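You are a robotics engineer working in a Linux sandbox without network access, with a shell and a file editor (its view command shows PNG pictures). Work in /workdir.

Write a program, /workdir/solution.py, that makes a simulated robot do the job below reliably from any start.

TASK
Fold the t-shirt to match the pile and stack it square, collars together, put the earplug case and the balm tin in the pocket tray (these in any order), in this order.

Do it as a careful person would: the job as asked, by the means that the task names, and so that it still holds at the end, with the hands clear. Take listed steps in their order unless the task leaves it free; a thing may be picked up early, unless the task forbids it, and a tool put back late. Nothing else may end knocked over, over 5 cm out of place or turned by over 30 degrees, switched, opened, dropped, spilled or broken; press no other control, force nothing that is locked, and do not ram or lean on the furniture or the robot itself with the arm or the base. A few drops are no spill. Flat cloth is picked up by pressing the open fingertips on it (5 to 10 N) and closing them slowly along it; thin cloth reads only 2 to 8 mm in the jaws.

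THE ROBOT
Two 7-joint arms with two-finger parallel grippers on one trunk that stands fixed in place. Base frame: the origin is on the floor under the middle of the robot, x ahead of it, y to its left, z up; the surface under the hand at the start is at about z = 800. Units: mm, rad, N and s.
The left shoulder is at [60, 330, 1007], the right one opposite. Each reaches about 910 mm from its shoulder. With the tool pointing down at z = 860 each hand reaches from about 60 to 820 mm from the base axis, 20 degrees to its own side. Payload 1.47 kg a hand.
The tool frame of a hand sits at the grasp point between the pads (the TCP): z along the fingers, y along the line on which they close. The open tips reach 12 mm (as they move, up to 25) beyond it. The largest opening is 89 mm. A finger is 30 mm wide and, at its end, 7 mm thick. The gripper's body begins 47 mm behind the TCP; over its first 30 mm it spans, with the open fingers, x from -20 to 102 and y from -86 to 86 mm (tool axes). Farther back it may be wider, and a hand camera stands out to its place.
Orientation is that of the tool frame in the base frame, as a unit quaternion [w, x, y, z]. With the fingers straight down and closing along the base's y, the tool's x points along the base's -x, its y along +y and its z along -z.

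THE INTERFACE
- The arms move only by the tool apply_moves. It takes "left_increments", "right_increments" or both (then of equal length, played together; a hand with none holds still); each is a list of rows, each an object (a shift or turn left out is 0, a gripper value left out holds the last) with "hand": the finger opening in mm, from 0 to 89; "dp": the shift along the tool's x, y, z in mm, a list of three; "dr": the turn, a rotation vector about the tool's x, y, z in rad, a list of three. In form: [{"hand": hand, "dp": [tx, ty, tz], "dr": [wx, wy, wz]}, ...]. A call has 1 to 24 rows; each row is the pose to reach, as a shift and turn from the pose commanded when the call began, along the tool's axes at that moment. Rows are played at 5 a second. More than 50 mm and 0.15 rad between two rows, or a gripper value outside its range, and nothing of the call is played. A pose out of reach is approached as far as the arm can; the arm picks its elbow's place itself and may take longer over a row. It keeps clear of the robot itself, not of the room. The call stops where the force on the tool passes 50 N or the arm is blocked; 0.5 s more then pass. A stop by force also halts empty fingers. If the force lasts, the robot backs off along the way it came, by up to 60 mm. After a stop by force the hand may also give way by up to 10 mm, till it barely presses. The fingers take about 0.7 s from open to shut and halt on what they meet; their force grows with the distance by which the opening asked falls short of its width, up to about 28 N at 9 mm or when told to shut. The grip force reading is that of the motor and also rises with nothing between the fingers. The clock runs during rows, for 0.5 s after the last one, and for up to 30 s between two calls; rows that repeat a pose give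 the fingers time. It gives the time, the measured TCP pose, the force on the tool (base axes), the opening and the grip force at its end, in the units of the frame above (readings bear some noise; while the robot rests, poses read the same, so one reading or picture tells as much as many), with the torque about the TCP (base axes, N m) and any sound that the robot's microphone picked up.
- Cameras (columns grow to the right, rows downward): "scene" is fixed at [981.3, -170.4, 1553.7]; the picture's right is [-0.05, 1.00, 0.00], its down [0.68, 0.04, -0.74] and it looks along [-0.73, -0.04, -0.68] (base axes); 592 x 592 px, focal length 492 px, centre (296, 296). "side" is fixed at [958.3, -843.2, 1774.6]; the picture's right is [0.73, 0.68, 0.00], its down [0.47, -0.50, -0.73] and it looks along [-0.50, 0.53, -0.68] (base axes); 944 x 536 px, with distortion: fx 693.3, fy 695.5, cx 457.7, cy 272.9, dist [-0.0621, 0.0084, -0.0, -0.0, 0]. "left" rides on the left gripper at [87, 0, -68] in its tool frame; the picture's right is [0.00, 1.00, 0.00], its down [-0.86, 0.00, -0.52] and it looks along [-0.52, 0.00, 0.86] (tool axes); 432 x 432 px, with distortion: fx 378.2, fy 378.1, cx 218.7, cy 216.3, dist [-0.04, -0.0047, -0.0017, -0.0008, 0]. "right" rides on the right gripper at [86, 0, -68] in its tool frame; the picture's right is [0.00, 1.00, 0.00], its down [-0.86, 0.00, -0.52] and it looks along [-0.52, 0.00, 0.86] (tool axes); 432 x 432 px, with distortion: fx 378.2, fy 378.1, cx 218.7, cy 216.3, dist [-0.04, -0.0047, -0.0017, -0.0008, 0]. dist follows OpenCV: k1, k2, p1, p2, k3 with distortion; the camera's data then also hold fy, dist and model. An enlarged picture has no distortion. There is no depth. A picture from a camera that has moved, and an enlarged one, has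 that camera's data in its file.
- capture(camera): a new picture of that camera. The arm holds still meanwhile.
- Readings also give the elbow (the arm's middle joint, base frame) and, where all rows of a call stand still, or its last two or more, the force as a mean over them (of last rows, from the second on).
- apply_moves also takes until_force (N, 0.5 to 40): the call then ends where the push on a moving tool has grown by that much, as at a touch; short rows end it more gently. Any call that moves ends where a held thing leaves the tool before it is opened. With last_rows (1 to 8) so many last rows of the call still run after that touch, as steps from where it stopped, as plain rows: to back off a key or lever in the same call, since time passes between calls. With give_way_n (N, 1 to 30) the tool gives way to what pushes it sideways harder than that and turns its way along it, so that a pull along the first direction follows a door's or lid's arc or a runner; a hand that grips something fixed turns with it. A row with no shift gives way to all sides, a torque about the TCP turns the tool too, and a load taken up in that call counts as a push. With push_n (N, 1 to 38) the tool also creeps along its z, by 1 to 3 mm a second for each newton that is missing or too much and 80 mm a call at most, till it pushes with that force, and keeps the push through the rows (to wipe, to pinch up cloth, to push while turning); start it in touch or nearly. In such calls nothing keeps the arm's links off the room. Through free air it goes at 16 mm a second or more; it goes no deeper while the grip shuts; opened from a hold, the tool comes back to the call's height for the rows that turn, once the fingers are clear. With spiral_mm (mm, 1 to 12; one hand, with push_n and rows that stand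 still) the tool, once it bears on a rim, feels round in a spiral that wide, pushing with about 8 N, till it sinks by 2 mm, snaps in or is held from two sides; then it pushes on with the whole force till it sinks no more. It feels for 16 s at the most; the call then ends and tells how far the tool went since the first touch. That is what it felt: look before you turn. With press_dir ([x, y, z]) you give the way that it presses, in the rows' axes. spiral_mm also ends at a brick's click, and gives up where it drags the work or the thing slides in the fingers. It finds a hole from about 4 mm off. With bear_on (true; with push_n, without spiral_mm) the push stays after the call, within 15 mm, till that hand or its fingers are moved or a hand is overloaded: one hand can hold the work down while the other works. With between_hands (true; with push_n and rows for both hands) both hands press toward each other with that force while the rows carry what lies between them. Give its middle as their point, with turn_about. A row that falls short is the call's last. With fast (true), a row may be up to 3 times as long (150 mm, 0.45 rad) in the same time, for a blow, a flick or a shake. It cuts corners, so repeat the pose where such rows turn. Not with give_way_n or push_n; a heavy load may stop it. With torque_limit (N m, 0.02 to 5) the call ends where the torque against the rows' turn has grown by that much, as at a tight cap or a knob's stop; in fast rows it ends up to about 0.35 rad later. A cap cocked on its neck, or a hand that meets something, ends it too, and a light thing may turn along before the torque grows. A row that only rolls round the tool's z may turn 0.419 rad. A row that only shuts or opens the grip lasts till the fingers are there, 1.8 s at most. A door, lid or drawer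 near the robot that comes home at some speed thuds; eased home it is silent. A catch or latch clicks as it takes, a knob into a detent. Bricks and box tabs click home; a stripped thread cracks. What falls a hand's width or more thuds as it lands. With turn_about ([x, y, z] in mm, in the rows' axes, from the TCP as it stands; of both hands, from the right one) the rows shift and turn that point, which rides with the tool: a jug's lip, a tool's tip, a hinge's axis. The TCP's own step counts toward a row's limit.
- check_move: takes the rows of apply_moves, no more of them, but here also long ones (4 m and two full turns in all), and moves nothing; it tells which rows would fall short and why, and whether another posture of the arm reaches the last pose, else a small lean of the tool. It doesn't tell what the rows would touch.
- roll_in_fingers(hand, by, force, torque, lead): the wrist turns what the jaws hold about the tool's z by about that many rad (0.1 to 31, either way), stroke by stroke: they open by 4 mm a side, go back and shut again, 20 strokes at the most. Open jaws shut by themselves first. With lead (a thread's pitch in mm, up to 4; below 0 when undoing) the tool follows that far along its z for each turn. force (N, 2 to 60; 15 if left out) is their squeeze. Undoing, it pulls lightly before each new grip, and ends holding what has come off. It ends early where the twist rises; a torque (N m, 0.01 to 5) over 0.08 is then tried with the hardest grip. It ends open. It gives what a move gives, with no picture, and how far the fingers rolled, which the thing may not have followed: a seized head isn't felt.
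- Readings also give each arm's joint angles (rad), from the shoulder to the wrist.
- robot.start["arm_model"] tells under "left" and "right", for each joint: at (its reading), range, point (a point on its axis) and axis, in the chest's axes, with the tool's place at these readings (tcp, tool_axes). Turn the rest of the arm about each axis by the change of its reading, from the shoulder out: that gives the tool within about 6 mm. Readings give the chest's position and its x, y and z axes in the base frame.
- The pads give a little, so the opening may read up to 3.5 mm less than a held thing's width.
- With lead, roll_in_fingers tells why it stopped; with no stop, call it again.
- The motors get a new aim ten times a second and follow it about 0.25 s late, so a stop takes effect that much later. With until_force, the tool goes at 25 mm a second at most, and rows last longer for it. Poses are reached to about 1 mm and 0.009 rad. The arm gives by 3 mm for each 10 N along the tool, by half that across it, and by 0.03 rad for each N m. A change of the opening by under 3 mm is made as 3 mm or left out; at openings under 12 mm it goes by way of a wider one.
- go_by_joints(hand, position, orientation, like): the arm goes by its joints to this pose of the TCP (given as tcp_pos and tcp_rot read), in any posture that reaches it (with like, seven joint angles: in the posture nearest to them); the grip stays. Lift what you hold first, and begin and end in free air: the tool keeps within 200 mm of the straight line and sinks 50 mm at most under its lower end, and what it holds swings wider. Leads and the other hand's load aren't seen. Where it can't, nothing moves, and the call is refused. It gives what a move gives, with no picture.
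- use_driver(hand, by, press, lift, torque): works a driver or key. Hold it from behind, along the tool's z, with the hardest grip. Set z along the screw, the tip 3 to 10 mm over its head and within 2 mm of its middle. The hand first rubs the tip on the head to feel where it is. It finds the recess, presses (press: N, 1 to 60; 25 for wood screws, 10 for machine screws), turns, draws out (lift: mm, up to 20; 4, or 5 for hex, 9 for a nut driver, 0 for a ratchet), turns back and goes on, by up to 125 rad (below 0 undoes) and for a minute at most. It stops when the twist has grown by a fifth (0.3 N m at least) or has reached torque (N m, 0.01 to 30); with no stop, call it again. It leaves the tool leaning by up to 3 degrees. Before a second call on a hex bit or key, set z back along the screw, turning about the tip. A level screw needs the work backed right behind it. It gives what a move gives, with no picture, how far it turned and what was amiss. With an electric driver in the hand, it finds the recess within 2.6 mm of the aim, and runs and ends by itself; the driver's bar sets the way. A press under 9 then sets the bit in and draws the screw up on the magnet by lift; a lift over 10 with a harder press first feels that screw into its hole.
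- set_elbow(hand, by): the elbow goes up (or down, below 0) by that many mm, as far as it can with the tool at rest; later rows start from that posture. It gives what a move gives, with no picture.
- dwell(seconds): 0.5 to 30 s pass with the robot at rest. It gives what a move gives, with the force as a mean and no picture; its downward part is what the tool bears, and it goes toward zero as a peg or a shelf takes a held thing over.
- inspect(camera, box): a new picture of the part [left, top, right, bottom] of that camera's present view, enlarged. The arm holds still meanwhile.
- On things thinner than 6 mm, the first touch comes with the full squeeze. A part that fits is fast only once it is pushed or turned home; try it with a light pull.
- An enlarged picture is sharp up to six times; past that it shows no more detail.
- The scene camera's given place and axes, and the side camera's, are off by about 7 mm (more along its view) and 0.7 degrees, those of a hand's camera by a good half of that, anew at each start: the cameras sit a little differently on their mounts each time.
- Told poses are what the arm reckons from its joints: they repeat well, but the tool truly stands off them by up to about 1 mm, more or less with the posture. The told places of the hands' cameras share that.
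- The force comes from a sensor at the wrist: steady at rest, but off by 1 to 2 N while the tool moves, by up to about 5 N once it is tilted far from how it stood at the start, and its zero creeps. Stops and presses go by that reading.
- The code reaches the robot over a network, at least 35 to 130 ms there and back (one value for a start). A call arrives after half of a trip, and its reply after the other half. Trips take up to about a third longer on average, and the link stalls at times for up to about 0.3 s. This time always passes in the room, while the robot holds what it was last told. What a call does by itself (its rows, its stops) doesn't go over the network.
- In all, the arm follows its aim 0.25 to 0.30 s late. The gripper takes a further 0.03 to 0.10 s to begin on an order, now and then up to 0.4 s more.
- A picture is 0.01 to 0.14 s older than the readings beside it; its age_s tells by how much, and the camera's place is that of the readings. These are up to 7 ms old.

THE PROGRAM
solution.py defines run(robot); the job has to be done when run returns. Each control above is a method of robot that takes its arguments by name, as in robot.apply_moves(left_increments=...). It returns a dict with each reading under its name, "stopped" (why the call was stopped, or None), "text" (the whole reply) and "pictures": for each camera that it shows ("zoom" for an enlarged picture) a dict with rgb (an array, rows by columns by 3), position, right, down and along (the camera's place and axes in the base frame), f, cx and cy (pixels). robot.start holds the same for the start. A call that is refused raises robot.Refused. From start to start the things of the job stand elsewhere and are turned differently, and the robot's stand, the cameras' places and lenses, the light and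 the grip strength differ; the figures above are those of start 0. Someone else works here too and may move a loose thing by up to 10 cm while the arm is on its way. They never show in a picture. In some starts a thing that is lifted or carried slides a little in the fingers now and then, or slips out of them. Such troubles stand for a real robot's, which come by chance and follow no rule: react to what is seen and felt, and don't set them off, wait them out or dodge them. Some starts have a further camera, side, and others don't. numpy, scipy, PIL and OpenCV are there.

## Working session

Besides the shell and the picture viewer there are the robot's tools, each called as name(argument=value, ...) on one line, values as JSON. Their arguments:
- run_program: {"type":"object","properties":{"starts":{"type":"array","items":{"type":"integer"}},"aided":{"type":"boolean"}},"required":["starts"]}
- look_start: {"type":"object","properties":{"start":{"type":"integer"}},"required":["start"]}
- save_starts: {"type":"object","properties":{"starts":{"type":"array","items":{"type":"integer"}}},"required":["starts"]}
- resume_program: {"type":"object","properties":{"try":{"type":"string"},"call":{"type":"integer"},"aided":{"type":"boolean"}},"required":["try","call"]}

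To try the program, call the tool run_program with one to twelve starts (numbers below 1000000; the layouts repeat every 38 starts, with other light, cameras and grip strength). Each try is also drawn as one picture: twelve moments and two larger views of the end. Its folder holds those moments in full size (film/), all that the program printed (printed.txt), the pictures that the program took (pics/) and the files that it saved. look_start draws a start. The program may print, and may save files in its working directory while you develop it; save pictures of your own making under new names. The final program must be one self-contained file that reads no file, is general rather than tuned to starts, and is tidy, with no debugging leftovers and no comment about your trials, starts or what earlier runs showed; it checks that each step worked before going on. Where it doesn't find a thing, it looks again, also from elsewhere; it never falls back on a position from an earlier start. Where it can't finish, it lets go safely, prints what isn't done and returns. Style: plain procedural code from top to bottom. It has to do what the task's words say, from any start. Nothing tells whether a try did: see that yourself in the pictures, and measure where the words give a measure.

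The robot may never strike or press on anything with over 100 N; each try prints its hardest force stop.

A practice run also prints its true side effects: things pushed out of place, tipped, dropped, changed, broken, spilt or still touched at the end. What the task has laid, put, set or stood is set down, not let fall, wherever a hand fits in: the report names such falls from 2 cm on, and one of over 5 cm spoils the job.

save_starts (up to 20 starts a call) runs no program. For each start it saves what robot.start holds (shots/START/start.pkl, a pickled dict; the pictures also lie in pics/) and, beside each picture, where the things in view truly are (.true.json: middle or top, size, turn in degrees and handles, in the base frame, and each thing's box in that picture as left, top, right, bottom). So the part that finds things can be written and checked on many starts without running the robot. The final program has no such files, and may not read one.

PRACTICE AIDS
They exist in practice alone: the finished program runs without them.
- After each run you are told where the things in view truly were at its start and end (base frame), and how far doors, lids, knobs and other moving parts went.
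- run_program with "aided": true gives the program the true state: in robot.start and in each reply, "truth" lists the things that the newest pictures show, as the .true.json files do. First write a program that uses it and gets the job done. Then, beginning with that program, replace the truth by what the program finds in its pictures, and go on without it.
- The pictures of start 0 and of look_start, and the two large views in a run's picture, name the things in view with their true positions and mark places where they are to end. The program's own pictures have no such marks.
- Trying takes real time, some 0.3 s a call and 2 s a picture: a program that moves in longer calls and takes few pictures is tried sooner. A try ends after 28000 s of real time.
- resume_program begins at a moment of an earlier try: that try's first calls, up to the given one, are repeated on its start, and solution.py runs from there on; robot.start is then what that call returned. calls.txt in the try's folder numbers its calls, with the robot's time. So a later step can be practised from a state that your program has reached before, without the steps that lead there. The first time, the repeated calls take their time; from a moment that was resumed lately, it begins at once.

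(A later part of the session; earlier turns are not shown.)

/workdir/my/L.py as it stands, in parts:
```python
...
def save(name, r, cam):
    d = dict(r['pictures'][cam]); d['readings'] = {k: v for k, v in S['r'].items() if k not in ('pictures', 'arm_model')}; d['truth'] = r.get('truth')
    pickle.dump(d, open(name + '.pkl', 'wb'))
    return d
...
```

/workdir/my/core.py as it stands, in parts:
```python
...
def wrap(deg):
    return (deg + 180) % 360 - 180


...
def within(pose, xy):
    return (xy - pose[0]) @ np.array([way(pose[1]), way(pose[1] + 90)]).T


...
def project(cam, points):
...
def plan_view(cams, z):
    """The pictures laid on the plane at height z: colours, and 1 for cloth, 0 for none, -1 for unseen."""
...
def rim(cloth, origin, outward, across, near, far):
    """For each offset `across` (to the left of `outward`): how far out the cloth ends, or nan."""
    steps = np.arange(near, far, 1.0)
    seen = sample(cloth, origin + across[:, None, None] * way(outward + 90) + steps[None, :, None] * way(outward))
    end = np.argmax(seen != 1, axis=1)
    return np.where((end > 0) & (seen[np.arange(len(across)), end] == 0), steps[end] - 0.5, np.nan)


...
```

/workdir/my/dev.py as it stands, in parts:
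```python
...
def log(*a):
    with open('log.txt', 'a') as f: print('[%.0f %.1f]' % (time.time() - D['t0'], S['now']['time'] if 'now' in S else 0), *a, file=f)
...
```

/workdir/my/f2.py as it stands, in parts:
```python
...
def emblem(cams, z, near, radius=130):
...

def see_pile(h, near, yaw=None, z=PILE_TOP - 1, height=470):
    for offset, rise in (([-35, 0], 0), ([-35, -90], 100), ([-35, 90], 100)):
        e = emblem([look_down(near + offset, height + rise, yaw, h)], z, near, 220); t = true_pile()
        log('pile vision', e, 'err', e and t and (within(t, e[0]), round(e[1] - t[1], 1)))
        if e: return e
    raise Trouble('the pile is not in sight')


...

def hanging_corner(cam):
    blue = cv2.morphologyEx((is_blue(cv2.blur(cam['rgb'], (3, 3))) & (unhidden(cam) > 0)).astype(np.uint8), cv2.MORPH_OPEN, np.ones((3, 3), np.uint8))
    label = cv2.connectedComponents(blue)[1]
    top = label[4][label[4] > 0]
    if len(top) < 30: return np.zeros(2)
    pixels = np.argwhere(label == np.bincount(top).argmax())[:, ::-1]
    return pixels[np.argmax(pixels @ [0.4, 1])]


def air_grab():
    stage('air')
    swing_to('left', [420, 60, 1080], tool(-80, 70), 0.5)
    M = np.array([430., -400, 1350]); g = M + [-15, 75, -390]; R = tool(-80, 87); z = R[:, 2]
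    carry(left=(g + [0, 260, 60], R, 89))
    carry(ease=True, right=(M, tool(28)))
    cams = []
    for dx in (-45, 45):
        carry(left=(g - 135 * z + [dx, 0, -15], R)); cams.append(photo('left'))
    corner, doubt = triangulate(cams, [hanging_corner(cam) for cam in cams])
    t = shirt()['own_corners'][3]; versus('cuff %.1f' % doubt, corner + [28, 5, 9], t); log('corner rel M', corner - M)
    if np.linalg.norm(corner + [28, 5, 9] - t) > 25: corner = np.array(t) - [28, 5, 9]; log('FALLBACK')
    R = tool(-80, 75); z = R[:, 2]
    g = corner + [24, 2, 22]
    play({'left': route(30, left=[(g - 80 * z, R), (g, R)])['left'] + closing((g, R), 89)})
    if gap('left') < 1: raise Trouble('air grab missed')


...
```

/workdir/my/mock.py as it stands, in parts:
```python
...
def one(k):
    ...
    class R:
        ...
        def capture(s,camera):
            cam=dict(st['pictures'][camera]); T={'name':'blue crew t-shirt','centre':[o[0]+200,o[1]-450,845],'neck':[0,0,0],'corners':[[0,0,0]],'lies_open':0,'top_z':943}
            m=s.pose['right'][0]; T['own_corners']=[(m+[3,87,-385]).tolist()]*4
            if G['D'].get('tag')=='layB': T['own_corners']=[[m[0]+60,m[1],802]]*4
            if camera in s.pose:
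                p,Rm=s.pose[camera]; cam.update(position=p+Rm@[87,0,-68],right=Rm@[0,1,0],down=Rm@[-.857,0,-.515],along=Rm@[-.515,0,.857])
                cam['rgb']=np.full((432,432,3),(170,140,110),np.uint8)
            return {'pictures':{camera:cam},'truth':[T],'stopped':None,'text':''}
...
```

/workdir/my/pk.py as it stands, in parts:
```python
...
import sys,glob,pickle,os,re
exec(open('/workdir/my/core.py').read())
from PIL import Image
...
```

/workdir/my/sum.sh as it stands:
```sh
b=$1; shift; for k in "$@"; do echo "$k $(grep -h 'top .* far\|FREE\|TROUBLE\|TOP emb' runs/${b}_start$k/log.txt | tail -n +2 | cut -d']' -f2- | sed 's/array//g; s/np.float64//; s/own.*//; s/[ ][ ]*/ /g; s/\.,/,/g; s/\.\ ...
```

View /workdir/my/v.png

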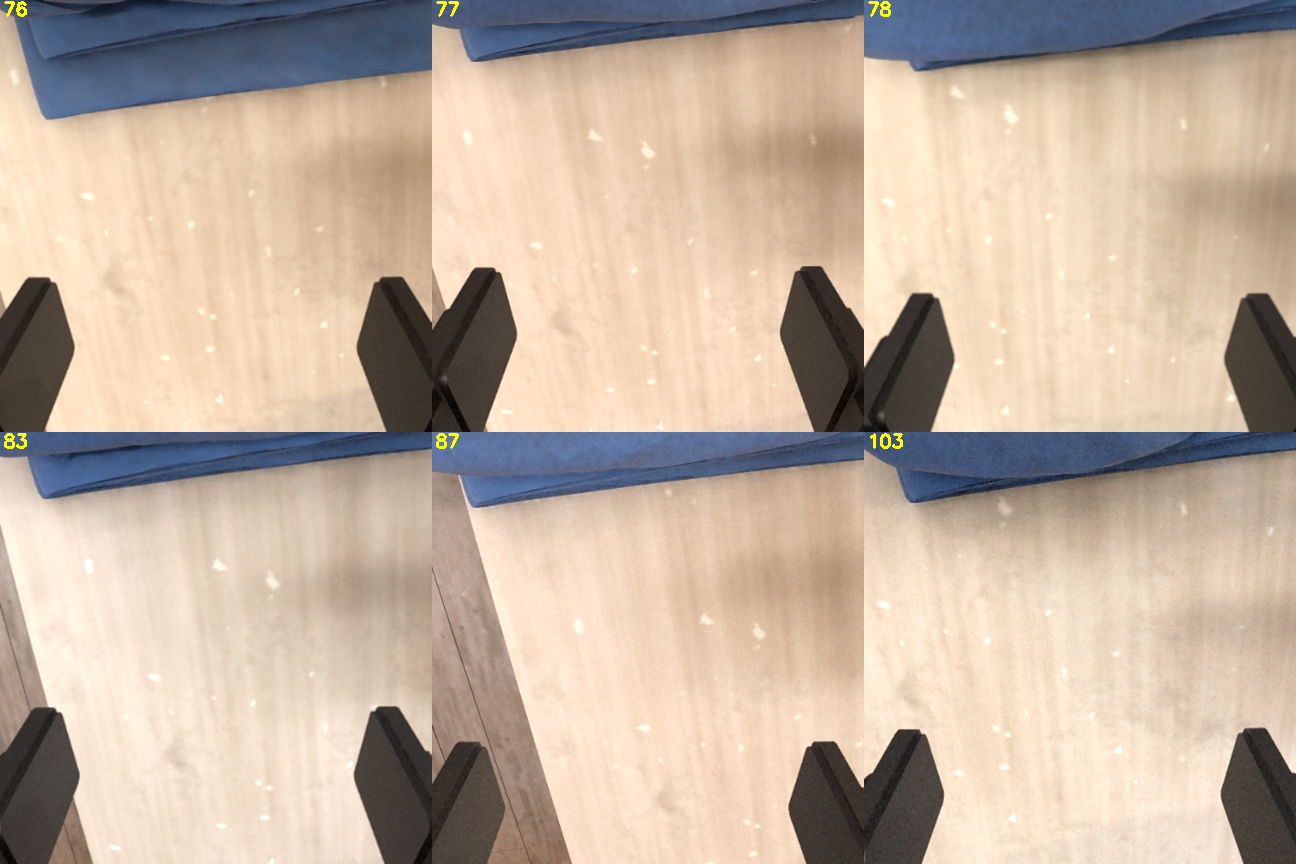

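View /workdir/runs/020_start83/film.png

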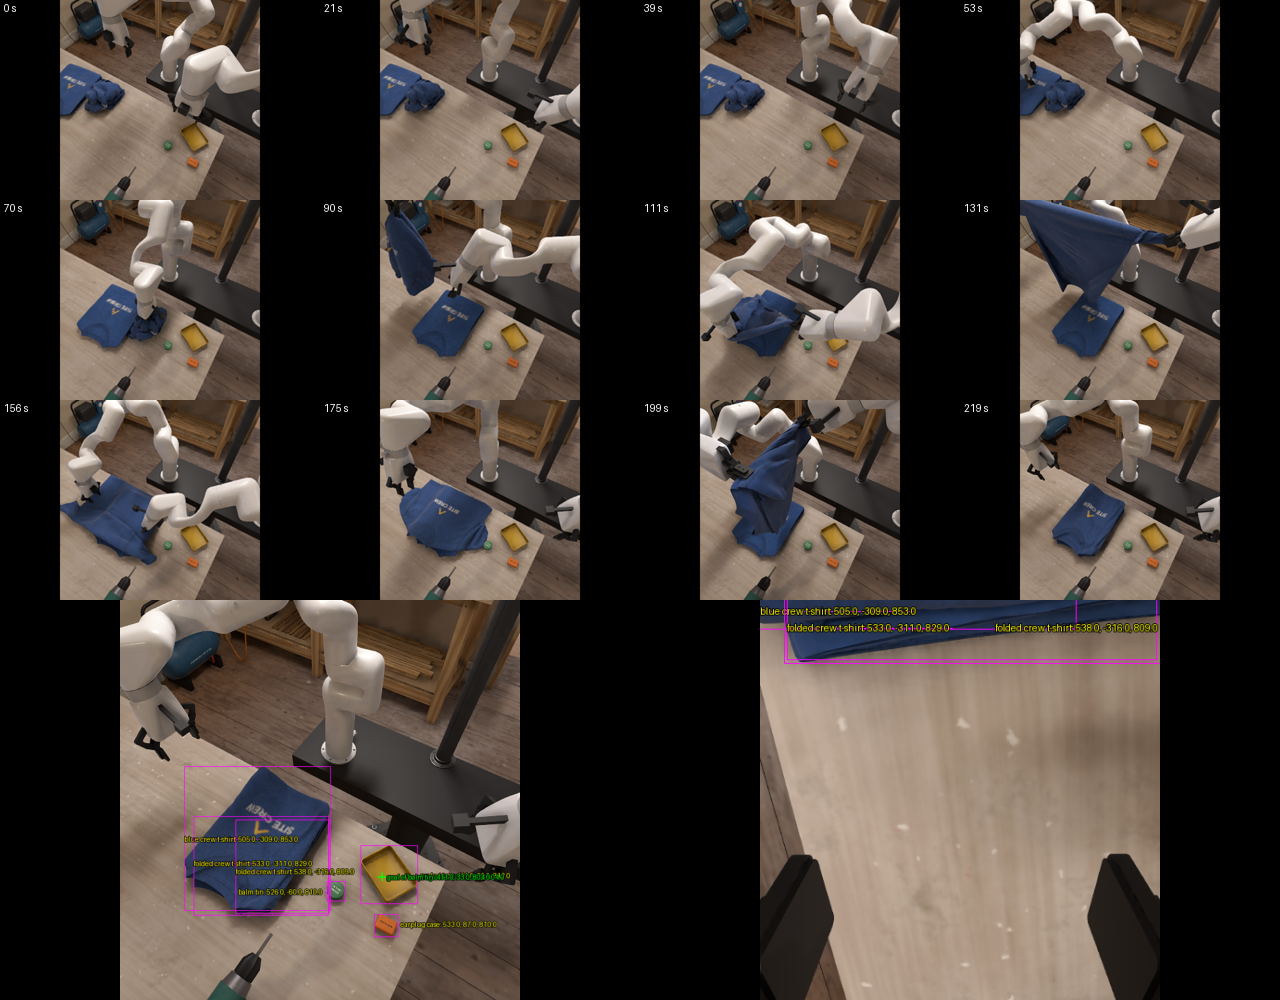

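```bash
cd /workdir; cat > my/t7.py <<'E'
import sys,glob,pickle,re
exec(open('/workdir/my/core.py').read()); src=open('/workdir/my/f2.py').read(); exec(src[:src.index('def see_pile')])
np.set_printoptions(precision=0,suppress=True)
for run in sys.argv[1:]:
    c=pickle.load(open(sorted(glob.glob(run+'/p*_lay2_right.pkl'))[0],'rb'))
    pile=None
    for g in sorted(glob.glob(run+'/p*.pkl')):
        t=sorted([(x['centre'][2],x['centre'][:2],x['yaw']) for x in pickle.load(open(g,'rb'))['truth'] or [] if 'folded' in x['name']])
        if t and t[-1][0]>822: pile=(np.array(t[-1][1]),wrap(t[-1][2]+90))
    e=emblem([c],843,pile[0],150)
    low=plan_view([c],808)[1]; high=plan_view([c],850)[1]
    r=rim(low,e[0],e[1]+180,np.array([130,150,170,190.]),100,260)
    m=rim(high,e[0],e[1]+180,np.array([-120,-80,-40,0.]),100,260)
    L=open(run+'/log.txt').read()
    fl=re.search(r'fold (\S+) emblem (.*)',L); nk=re.search(r'neck rel chord (.*)',L)
    cf=pickle.load(open(sorted(glob.glob(run+'/p*_jfold_right.pkl'))[-2],'rb')); ef=emblem([cf],853,pile[0],150)
    fin=rim(plan_view([cf],862)[1],ef[0],ef[1]+180,np.array([-110,-60,0,60,110.]),100,260)
    print(run[5:],'e',within(pile,e[0]),'%.1f'%(e[1]-pile[1]),'spine right',r,'mid',m,'final',fin,re.search(r'top \d+',L).group(0),'fold',fl.group(1),fl.group(2)[:40].replace('array','').replace('np.float64',''),nk.group(1))
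E
python3 my/t7.py runs/020_start{76,77,78,80,81,82,83,84,85,86,87,103}; W=420 RES=2.4 python3 my/pk.py my/v2.png 4 'p*_lay1_right' 843 runs/020_start{76,78,83,84}
```

```text
020_start76 e [-17. -67.] -0.7 spine right [184.  nan  nan  nan] mid [178. 176. 174. 176.] final [172. 170. 170. 168. 172.] top 344 fold 30 None [-109.   -9.]
020_start77 e [-19. -62.] -1.1 spine right [180. 180. 150. 114.] mid [182. 176. 174. 176.] final [186. 180. 176. 182. 190.] top 343 fold 37 None [-98.  -5.]
020_start78 e [ -3. -65.] -2.0 spine right [196.  nan  nan  nan] mid [192. 190. 190. 188.] final [198. 192. 190. 200.  nan] top 362 fold 42 None [-102.    1.]
020_start80 e [-11. -55.] -1.8 spine right [184. 182.  nan  nan] mid [180. 178. 176. 176.] final [188. 176. 172. 178. 188.] top 348 fold 36 None [-115.    9.]
020_start81 e [-13. -66.] -1.2 spine right [186.  nan  nan  nan] mid [186. 184. 182. 182.] final [196. 180. 182. 186. 180.] top 350 fold 36 None [-101.    2.]
020_start82 e [-17. -69.] -0.7 spine right [180.  nan  nan  nan] mid [174. 174. 174. 174.] final [182. 172. 170. 170. 176.] top 346 fold 32 None [-106.  -24.]
020_start83 e [ -4. -65.] -0.2 spine right [198.  nan  nan  nan] mid [192. 190. 190. 192.] final [196. 192. 186. 192. 198.] top 359 fold 28 None [-109.  -38.]
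020_start84 e [-25. -56.] 3.0 spine right [182. 182.  nan  nan] mid [170. 168. 168. 172.] final [176. 164. 172. 180. 190.] top 340 fold 35 None [-107.    1.]
020_start85 e [-14. -55.] -2.6 spine right [180. 176.  nan 132.] mid [184. 182. 182. 180.] final [192. 182. 184. 190. 194.] top 348 fold 42 None [-109.   13.]
020_start86 e [-19. -53.] -1.5 spine right [186.  nan  nan  nan] mid [172. 170. 172. 172.] final [180. 182. 178. 188. 172.] top 343 fold 48 None [-103.   21.]
020_start87 e [-16. -57.] 2.1 spine right [190.  nan  nan  nan] mid [178. 178. 178. 178.] final [180. 176. 178. 184. 192.] top 349 fold 36 None [-109.  -17.]
020_start103 e [-19. -63.] -2.0 spine right [184.  nan  nan  nan] mid [180. 178. 176. 174.] final [178. 170. 172. 174.  nan] top 344 fold 42 None [-104.   12.]
```

View /workdir/my/v2.png

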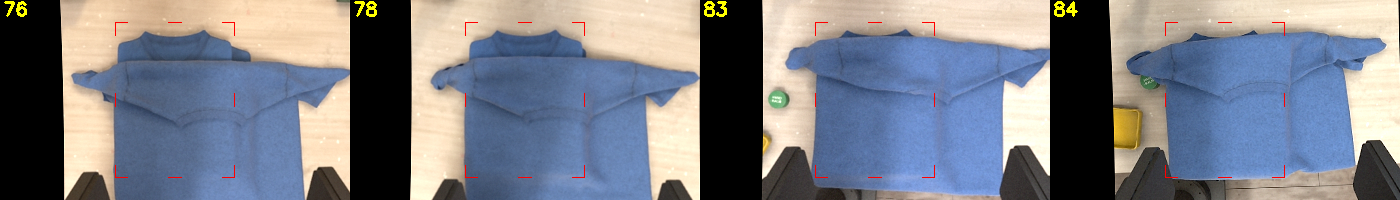

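```bash
cd /workdir; python3 - <<'E'
import glob,re,numpy as np
np.set_printoptions(precision=1,suppress=True,linewidth=200)
num=r'-?\d+\.?\d*'
def grab(pat):
    out=[]
    for f in sorted(glob.glob('runs/0[12][089]_start*/log.txt')):
        if '010_' in f: continue
        for l in open(f):
            if re.search(pat,l):
                out.append([float(x) for x in re.findall(num,re.sub(r'float64|cuff2','',l.split(']',1)[1]))]); break
    n=min(map(len,out)); a=np.array([o[:n] for o in out]); print(pat,len(a),'\n  min',a.min(0),'\n  med',np.median(a,0),'\n  max',a.max(0))
for p in ['VS heap','VS cuff \d','corner rel M','VS cuff2','B truth rel','\] half','flat R','flat half','VS origin']: grab(p)
E
grep -c FALLBACK runs/0{18,19,20}_start*/log.txt | grep -v ':0'; grep -h 'pile off' runs/020_start*/log.txt | cut -d']' -f2- | tr '\n' ';'; echo; grep -h 'stopped' runs/0{18,19,20}_start*/log.txt | sed 's/.*stopped/stopped/; s/row [0-9]*/row/' | cut -c1-90 | sort | uniq -c; grep -h 'refused' runs/0{18,19,20}_start*/log.txt | cut -c1-200 | head -5
```

```text
VS heap 35 
  min [23652.   363.  -325.    -5.    -7.] 
  med [26380.   466.  -218.     0.    -4.] 
  max [27808.   554.  -117.     4.     0.]
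VS cuff \d 35 
  min [   0.  418. -407.  941.   -2.  -80.  -29.] 
  med [   0.6  445.  -330.   963.     1.     0.     5. ] 
  max [   4.2  465.  -314.   979.     5.    17.    12. ]
corner rel M 35 
  min [ -40.  -12. -418.] 
  med [ -13.   65. -396.] 
  max [   7.   81. -380.]
VS cuff2 35 
  min [ 492. -718.   -7.  -25.] 
  med [ 538. -642.   15.  -17.] 
  max [ 566. -576.   22.  -10.]
B truth rel 35 
  min [ -69. -331.] 
  med [ -10. -308.] 
  max [  19. -274.]
\] half 35 
  min [ 349.5    0.  -343.9] 
  med [ 360.8    0.  -306.7] 
  max [ 364.2    0.  -263.2]
flat R 35 
  min [-190.  -248.    -2.1 -190.   221.    -4.    28. ] 
  med [-190.  -231.     2.7 -190.   226.    -0.7   36. ] 
  max [-188.  -214.     6.4 -181.   231.     2.9   48. ]
flat half 35 
  min [183. 205. 207.] 
  med [194. 205. 215.] 
  max [202. 205. 222.]
VS origin 36 
  min [ 207. -185.   -1.    2.] 
  med [287.5 -59.    5.    6.5] 
  max [363.  18.   8.  11.]
runs/020_start76/log.txt:1
 pile off [-45. -29.] -2.0 margin -5 of 22; pile off [-0.  2.] -1.6 margin 19 of 22; pile off [-18. -49.] 0.6 margin -20 of 21; pile off [-3.  5.] -0.1 margin 20 of 21; pile off [ -18. -100.] 0.8 margin -68 of 20; pile off [-4.  6.] -0.4 margin 16 of 20; pile off [-40. -58.] -1.1 margin -22 of 22; pile off [-5.  6.] -0.0 margin 19 of 22; pile off [  3. -97.] -0.8 margin -39 of 20; pile off [-3.  9.] 0.7 margin 19 of 20; pile off [-10. -35.] -1.0 margin 8 of 22; pile off [  -8. -117.] 3.0 margin -104 of 5; pile off [-5.  7.] -1.0 margin 4 of 5; pile off [  5. -96.] 1.2 margin -74 of 21; pile off [-3.  9.] 0.1 margin 19 of 21; pile off [  22. -159.] 0.5 margin -152 of -8; pile off [-6. 13.] 0.0 margin -21 of -8; pile off [ 3. -3.] 0.1 margin -10 of -8; pile off [  22. -101.] -1.5 margin -61 of 22; pile off [-5. 10.] 0.1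 margin 19 of 22; pile off [  -0. -152.] -2.6 margin -147 of -8; pile off [-2. 13.] -0.5 margin -17 of -8; pile off [-0. -2.] -0.4 margin -9 of -8; pile off [  23. -143.] 7.0 margin -165 of -2; pile off [-5. 14.] 0.2 margin -13 of -2; pile off [ 0. -0.] 0.0 margin -2 of -2;
     33 stopped in row (left hand): the force on the tool changed by as much as was asked; the com
     27 stopped in row (right hand): the force on the tool changed by as much as was asked; the co
      1 stopped in row (right hand): the force on the tool passed its limit at 50 N (the readings 
     19 stopped in row (right hand): the held thing left the tool; the commanded pose is now the m<stdin>:12: SyntaxWarning: invalid escape sequence '\d'
<stdin>:12: SyntaxWarning: invalid escape sequence '\]'
```

```bash
cd /workdir; sed -n '/= heap/,/= layB/p' runs/020_start76/log.txt | cut -c1-230; for f in runs/0{18,19,20}_start*/log.txt; do awk '/=====/{s=$NF} /held thing left/{print FILENAME, s, $0}' $f | cut -c6-150; done | head -20; cat my/airv.py
```

```text
[203 55.7] ===== heap
[205 57.5]     l[ 330.  480. 1150.] F[-0.  0. -0.] g88.7 r[ 417. -178. 1167.] F[-1. -1. -1.] g88.7 
[207 57.5] VS heap 25044 [ 496. -175.] err [-5.  0.]
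[211 60.1]     l[ 330.  480. 1150.] F[-0.  0.  0.] g88.7 r[ 496. -174. 1009.] F[ 0. -0.  0.] g60.0 
[276 62.5]     l[ 330.  480. 1150.] F[0. 0. 0.] g88.7 r[ 496. -175.  894.] F[0. 0. 1.] g7.2 
[409 68.1]     l[ 330.  480. 1150.] F[-0. -0.  0.] g88.7 r[ 435. -516. 1346.] F[ 0. -0. -1.] g6.7 
[426 69.1]     l[ 330.  480. 1150.] F[-0. -0.  0.] g88.7 r[ 431. -540. 1350.] F[ 0. -1. -2.] g6.7 
[426 69.1] ===== place
[477 72.2] pile off [-18. -49.] 0.6 margin -20 of 21
[511 74.5]     l[ 498. -332.  860.] F[ 0.  0. -0.] g88.7 r[ 431. -540. 1350.] F[ 0.  0. -1.] g6.7 
[536 76.2]     l[ 499. -332.  853.] F[-5.  8. 16.] g89.3 r[ 430. -539. 1350.] F[ 0.  0. -1.] g6.7 
[536 76.2] sink -7
[560 77.6]     l[ 514. -285.  852.] F[-2. -8. 19.] g89.6 r[ 430. -540. 1350.] F[ 0.  0. -2.] g6.7 
[583 78.9]     l[ 504. -258.  943.] F[-0. -0.  0.] g88.7 r[ 430. -539. 1350.] F[ 0. -0. -2.] g6.7 
[608 80.5]     l[ 480. -273. 1117.] F[-0.  0.  0.] g88.7 r[ 430. -539. 1350.] F[ 0. -0. -2.] g6.7 
[612 80.5] SLABS [(array([ 273., -324.]), 1.0), (array([ 277., -279.]), 2.0)]
[612 80.5] pile vision (array([ 535., -315.]), np.float64(2.8930242127172354)) err (array([-1., -1.]), np.float64(0.9))
[612 80.5] pile off [-3.  5.] -0.1 margin 20 of 21
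[612 80.5] ===== air
[682 85.3]     l[ 415.  -65. 1020.] F[-2.  1.  1.] g88.7 r[ 430. -540. 1350.] F[ 0. -0. -1.] g6.7 
[721 87.5]     l[ 415.  -65. 1020.] F[-2.  0.  1.] g88.7 r[ 430. -400. 1350.] F[-0. -0. -2.] g6.7 
[744 88.9]     l[ 347. -193.  952.] F[-2.  0.  1.] g88.7 r[ 430. -400. 1350.] F[-0. -0. -2.] g6.7 
[761 90.0]     l[ 437. -192.  952.] F[-2.  0.  1.] g88.7 r[ 430. -400. 1350.] F[-1. -1. -2.] g6.7 
[764 90.0] truth {'centre': [455.0, -392.0, 1133.0], 'own_corners': [[417.0, -344.0, 1060.0], [360.0, -378.0, 1008.0], [458.0, -443.0, 921.0], [460.0, -327.0, 970.0]], 'neck': [536.0, -424.0, 1008.0], 'lies_open': 0.09, 'top_z': 1
[764 90.0] VS cuff 4.2 [ 465. -407.  941.] err [  5. -80. -29.]
[764 90.0] corner rel M [   7.  -12. -418.]
[764 90.0] FALLBACK
[809 93.1]     l[ 455. -318.  986.] F[-2.  1.  1.] g4.3 r[ 430. -400. 1350.] F[ 0.  0. -2.] g6.7 
[809 93.1] ===== layB
018_start103/log.txt fetch [267 49.2]     l[ 330.  480. 1150.] F[0. 0. 0.] g88.8 r[ 414. -330.  926.] F[-0.  0.  0.] g88.8 stopped in row 3 (righ
018_start77/log.txt fetch [241 58.4]     l[ 330.  480. 1150.] F[ 0. -0.  0.] g88.8 r[ 454. -433.  922.] F[ 0.  0. -0.] g88.8 stopped in row 3 (ri
018_start78/log.txt fetch [267 51.3]     l[ 330.  480. 1150.] F[-0.  0.  2.] g88.7 r[ 425. -384.  926.] F[0. 0. 0.] g88.7 stopped in row 3 (right
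018_start83/log.txt fetch [266 58.6]     l[ 330.  480. 1150.] F[0. 0. 1.] g88.7 r[ 477. -427.  932.] F[ 0. -0. -0.] g88.7 stopped in row 3 (right
018_start85/log.txt fetch [254 56.3]     l[ 330.  480. 1150.] F[ 0. -0. -0.] g88.8 r[ 509. -375.  921.] F[ 0.  0. -0.] g88.8 stopped in row 3 (ri
018_start86/log.txt fetch [258 59.4]     l[ 330.  480. 1150.] F[-0. -0.  0.] g88.8 r[ 426. -524.  922.] F[-0.  0.  0.] g88.8 stopped in row 3 (ri
019_start76/log.txt fetch [165 53.3]     l[ 330.  480. 1150.] F[-0.  0. -0.] g88.7 r[ 455. -380.  926.] F[ 0.  0. -1.] g88.7 stopped in row 3 (ri
019_start77/log.txt fetch [178 59.2]     l[ 330.  480. 1150.] F[ 0. -0.  0.] g88.8 r[ 454. -428.  926.] F[ 0.  0. -0.] g88.8 stopped in row 3 (ri
019_start77/log.txt jfold [3011 261.5]     l[ 399.  160. 1080.] F[ 0. -0. -0.] g88.4 r[ 387. -417.  936.] F[ 1. -0. -0.] g50.0 stopped in row 4 (
019_start77/log.txt jfold [3011 261.5] TROUBLE stopped in row 4 (right hand): the held thing left the tool; the commanded pose is now the measure
019_start78/log.txt fetch [180 50.3]     l[ 330.  480. 1150.] F[-0.  0.  1.] g88.7 r[ 424. -382.  928.] F[ 0.  0. -0.] g88.7 stopped in row 3 (ri
019_start80/log.txt fetch [192 52.9]     l[ 330.  480. 1150.] F[0. 0. 0.] g88.8 r[ 478. -363.  928.] F[-0.  0.  0.] g88.8 stopped in row 3 (right
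019_start82/log.txt jfold [2949 257.4]     l[ 400.  160. 1080.] F[ 0. -0.  0.] g88.8 r[ 366. -430.  931.] F[-1. -0.  0.] g50.1 stopped in row 4 (
019_start82/log.txt jfold [2949 257.4] TROUBLE stopped in row 4 (right hand): the held thing left the tool; the commanded pose is now the measure
020_start76/log.txt fetch [180 52.7]     l[ 330.  480. 1150.] F[-0.  0.  0.] g88.7 r[ 456. -380.  926.] F[ 0.  0. -0.] g88.7 stopped in row 3 (ri
020_start78/log.txt fetch [203 50.7]     l[ 330.  480. 1150.] F[-1.  0.  1.] g88.7 r[ 425. -384.  927.] F[ 0. -0. -0.] g88.7 stopped in row 3 (ri
020_start83/log.txt fetch [192 59.3]     l[ 330.  480. 1150.] F[ 0. -0.  1.] g88.7 r[ 476. -426.  924.] F[-0. -0.  0.] g88.7 stopped in row 3 (ri
020_start85/log.txt fetch [202 56.2]     l[ 330.  480. 1150.] F[ 0. -0.  0.] g88.8 r[ 508. -374.  923.] F[ 0. -0.  0.] g88.8 stopped in row 3 (ri
020_start86/log.txt fetch [202 60.2]     l[ 330.  480. 1150.] F[-0. -1.  0.] g88.8 r[ 425. -523.  933.] F[-0.  0. -0.] g88.8 stopped in row 3 (ri
import pickle,glob,sys,os
exec(open('/workdir/my/core.py').read())
from PIL import Image
ims=[]
for f in sys.argv[2:]:
    c=pickle.load(open(f,'rb')); im=c['rgb'].copy()
    im=np.clip(255*(im/max(np.percentile(im,97),1))**0.8,0,255).astype(np.uint8)
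    t=[x for x in c['truth'] or [] if 'crew' in x['name'] and 'own_corners' in x]
    if t:
        for i,p in enumerate(t[0]['own_corners']):
            u=project(c,p); cv2.circle(im,(int(u[0]),int(u[1])),3,[(255,255,0),(0,255,255),(0,255,0),(255,0,0)][i],-1)
    cv2.putText(im,f.split('/')[-2],(3,14),0,0.5,(255,255,0),1); ims.append(im)
cols=4
while len(ims)%cols: ims.append(ims[0]*0)
Image.fromarray(np.vstack([np.hstack(ims[i:i+cols]) for i in range(0,len(ims),cols)])).save(sys.argv[1])
```

```bash
cd /workdir; python3 - <<'E'
import pickle,glob,numpy as np,cv2
from PIL import Image
exec(open('my/core.py').read()); src=open('my/f2.py').read(); exec(src[src.index('def hanging_corner'):src.index('def air_grab')])
ims=[]
for run in ('020_start76','019_start76','020_start84','020_start86'):
    for f in sorted(glob.glob(f'runs/{run}/p*_air_left.pkl')):
        c=pickle.load(open(f,'rb')); im=np.clip(255*(c['rgb']/np.percentile(c['rgb'],97))**0.8,0,255).astype(np.uint8)
        t=[x for x in c['truth'] if x['name']=='blue crew t-shirt'][0]
        for i,p in enumerate(t['own_corners']):
            u=project(c,np.array(p)).astype(int); cv2.putText(im,str(i),tuple(u.tolist()),0,0.6,(255,0,0),2)
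        cv2.circle(im,tuple(hanging_corner(c).astype(int).tolist()),5,(255,255,0),1); cv2.putText(im,run,(3,15),0,0.5,(255,255,0),1); ims.append(im)
    print(run,t['own_corners'],t['neck'])
Image.fromarray(np.vstack([np.hstack(ims[:4]),np.hstack(ims[4:8])])).resize((1400,700)).save('my/v.png')
E
```

```text
020_start76 [[417.0, -344.0, 1060.0], [360.0, -378.0, 1008.0], [458.0, -443.0, 921.0], [460.0, -327.0, 970.0]] [536.0, -424.0, 1008.0]
019_start76 [[415.0, -337.0, 1063.0], [426.0, -375.0, 1022.0], [471.0, -454.0, 931.0], [449.0, -323.0, 975.0]] [535.0, -426.0, 1013.0]
020_start84 [[400.0, -357.0, 1054.0], [377.0, -402.0, 1021.0], [451.0, -456.0, 942.0], [436.0, -329.0, 953.0]] [547.0, -451.0, 1010.0]
020_start86 [[417.0, -366.0, 1062.0], [367.0, -407.0, 1023.0], [455.0, -434.0, 943.0], [445.0, -327.0, 967.0]] [541.0, -446.0, 1016.0]
```

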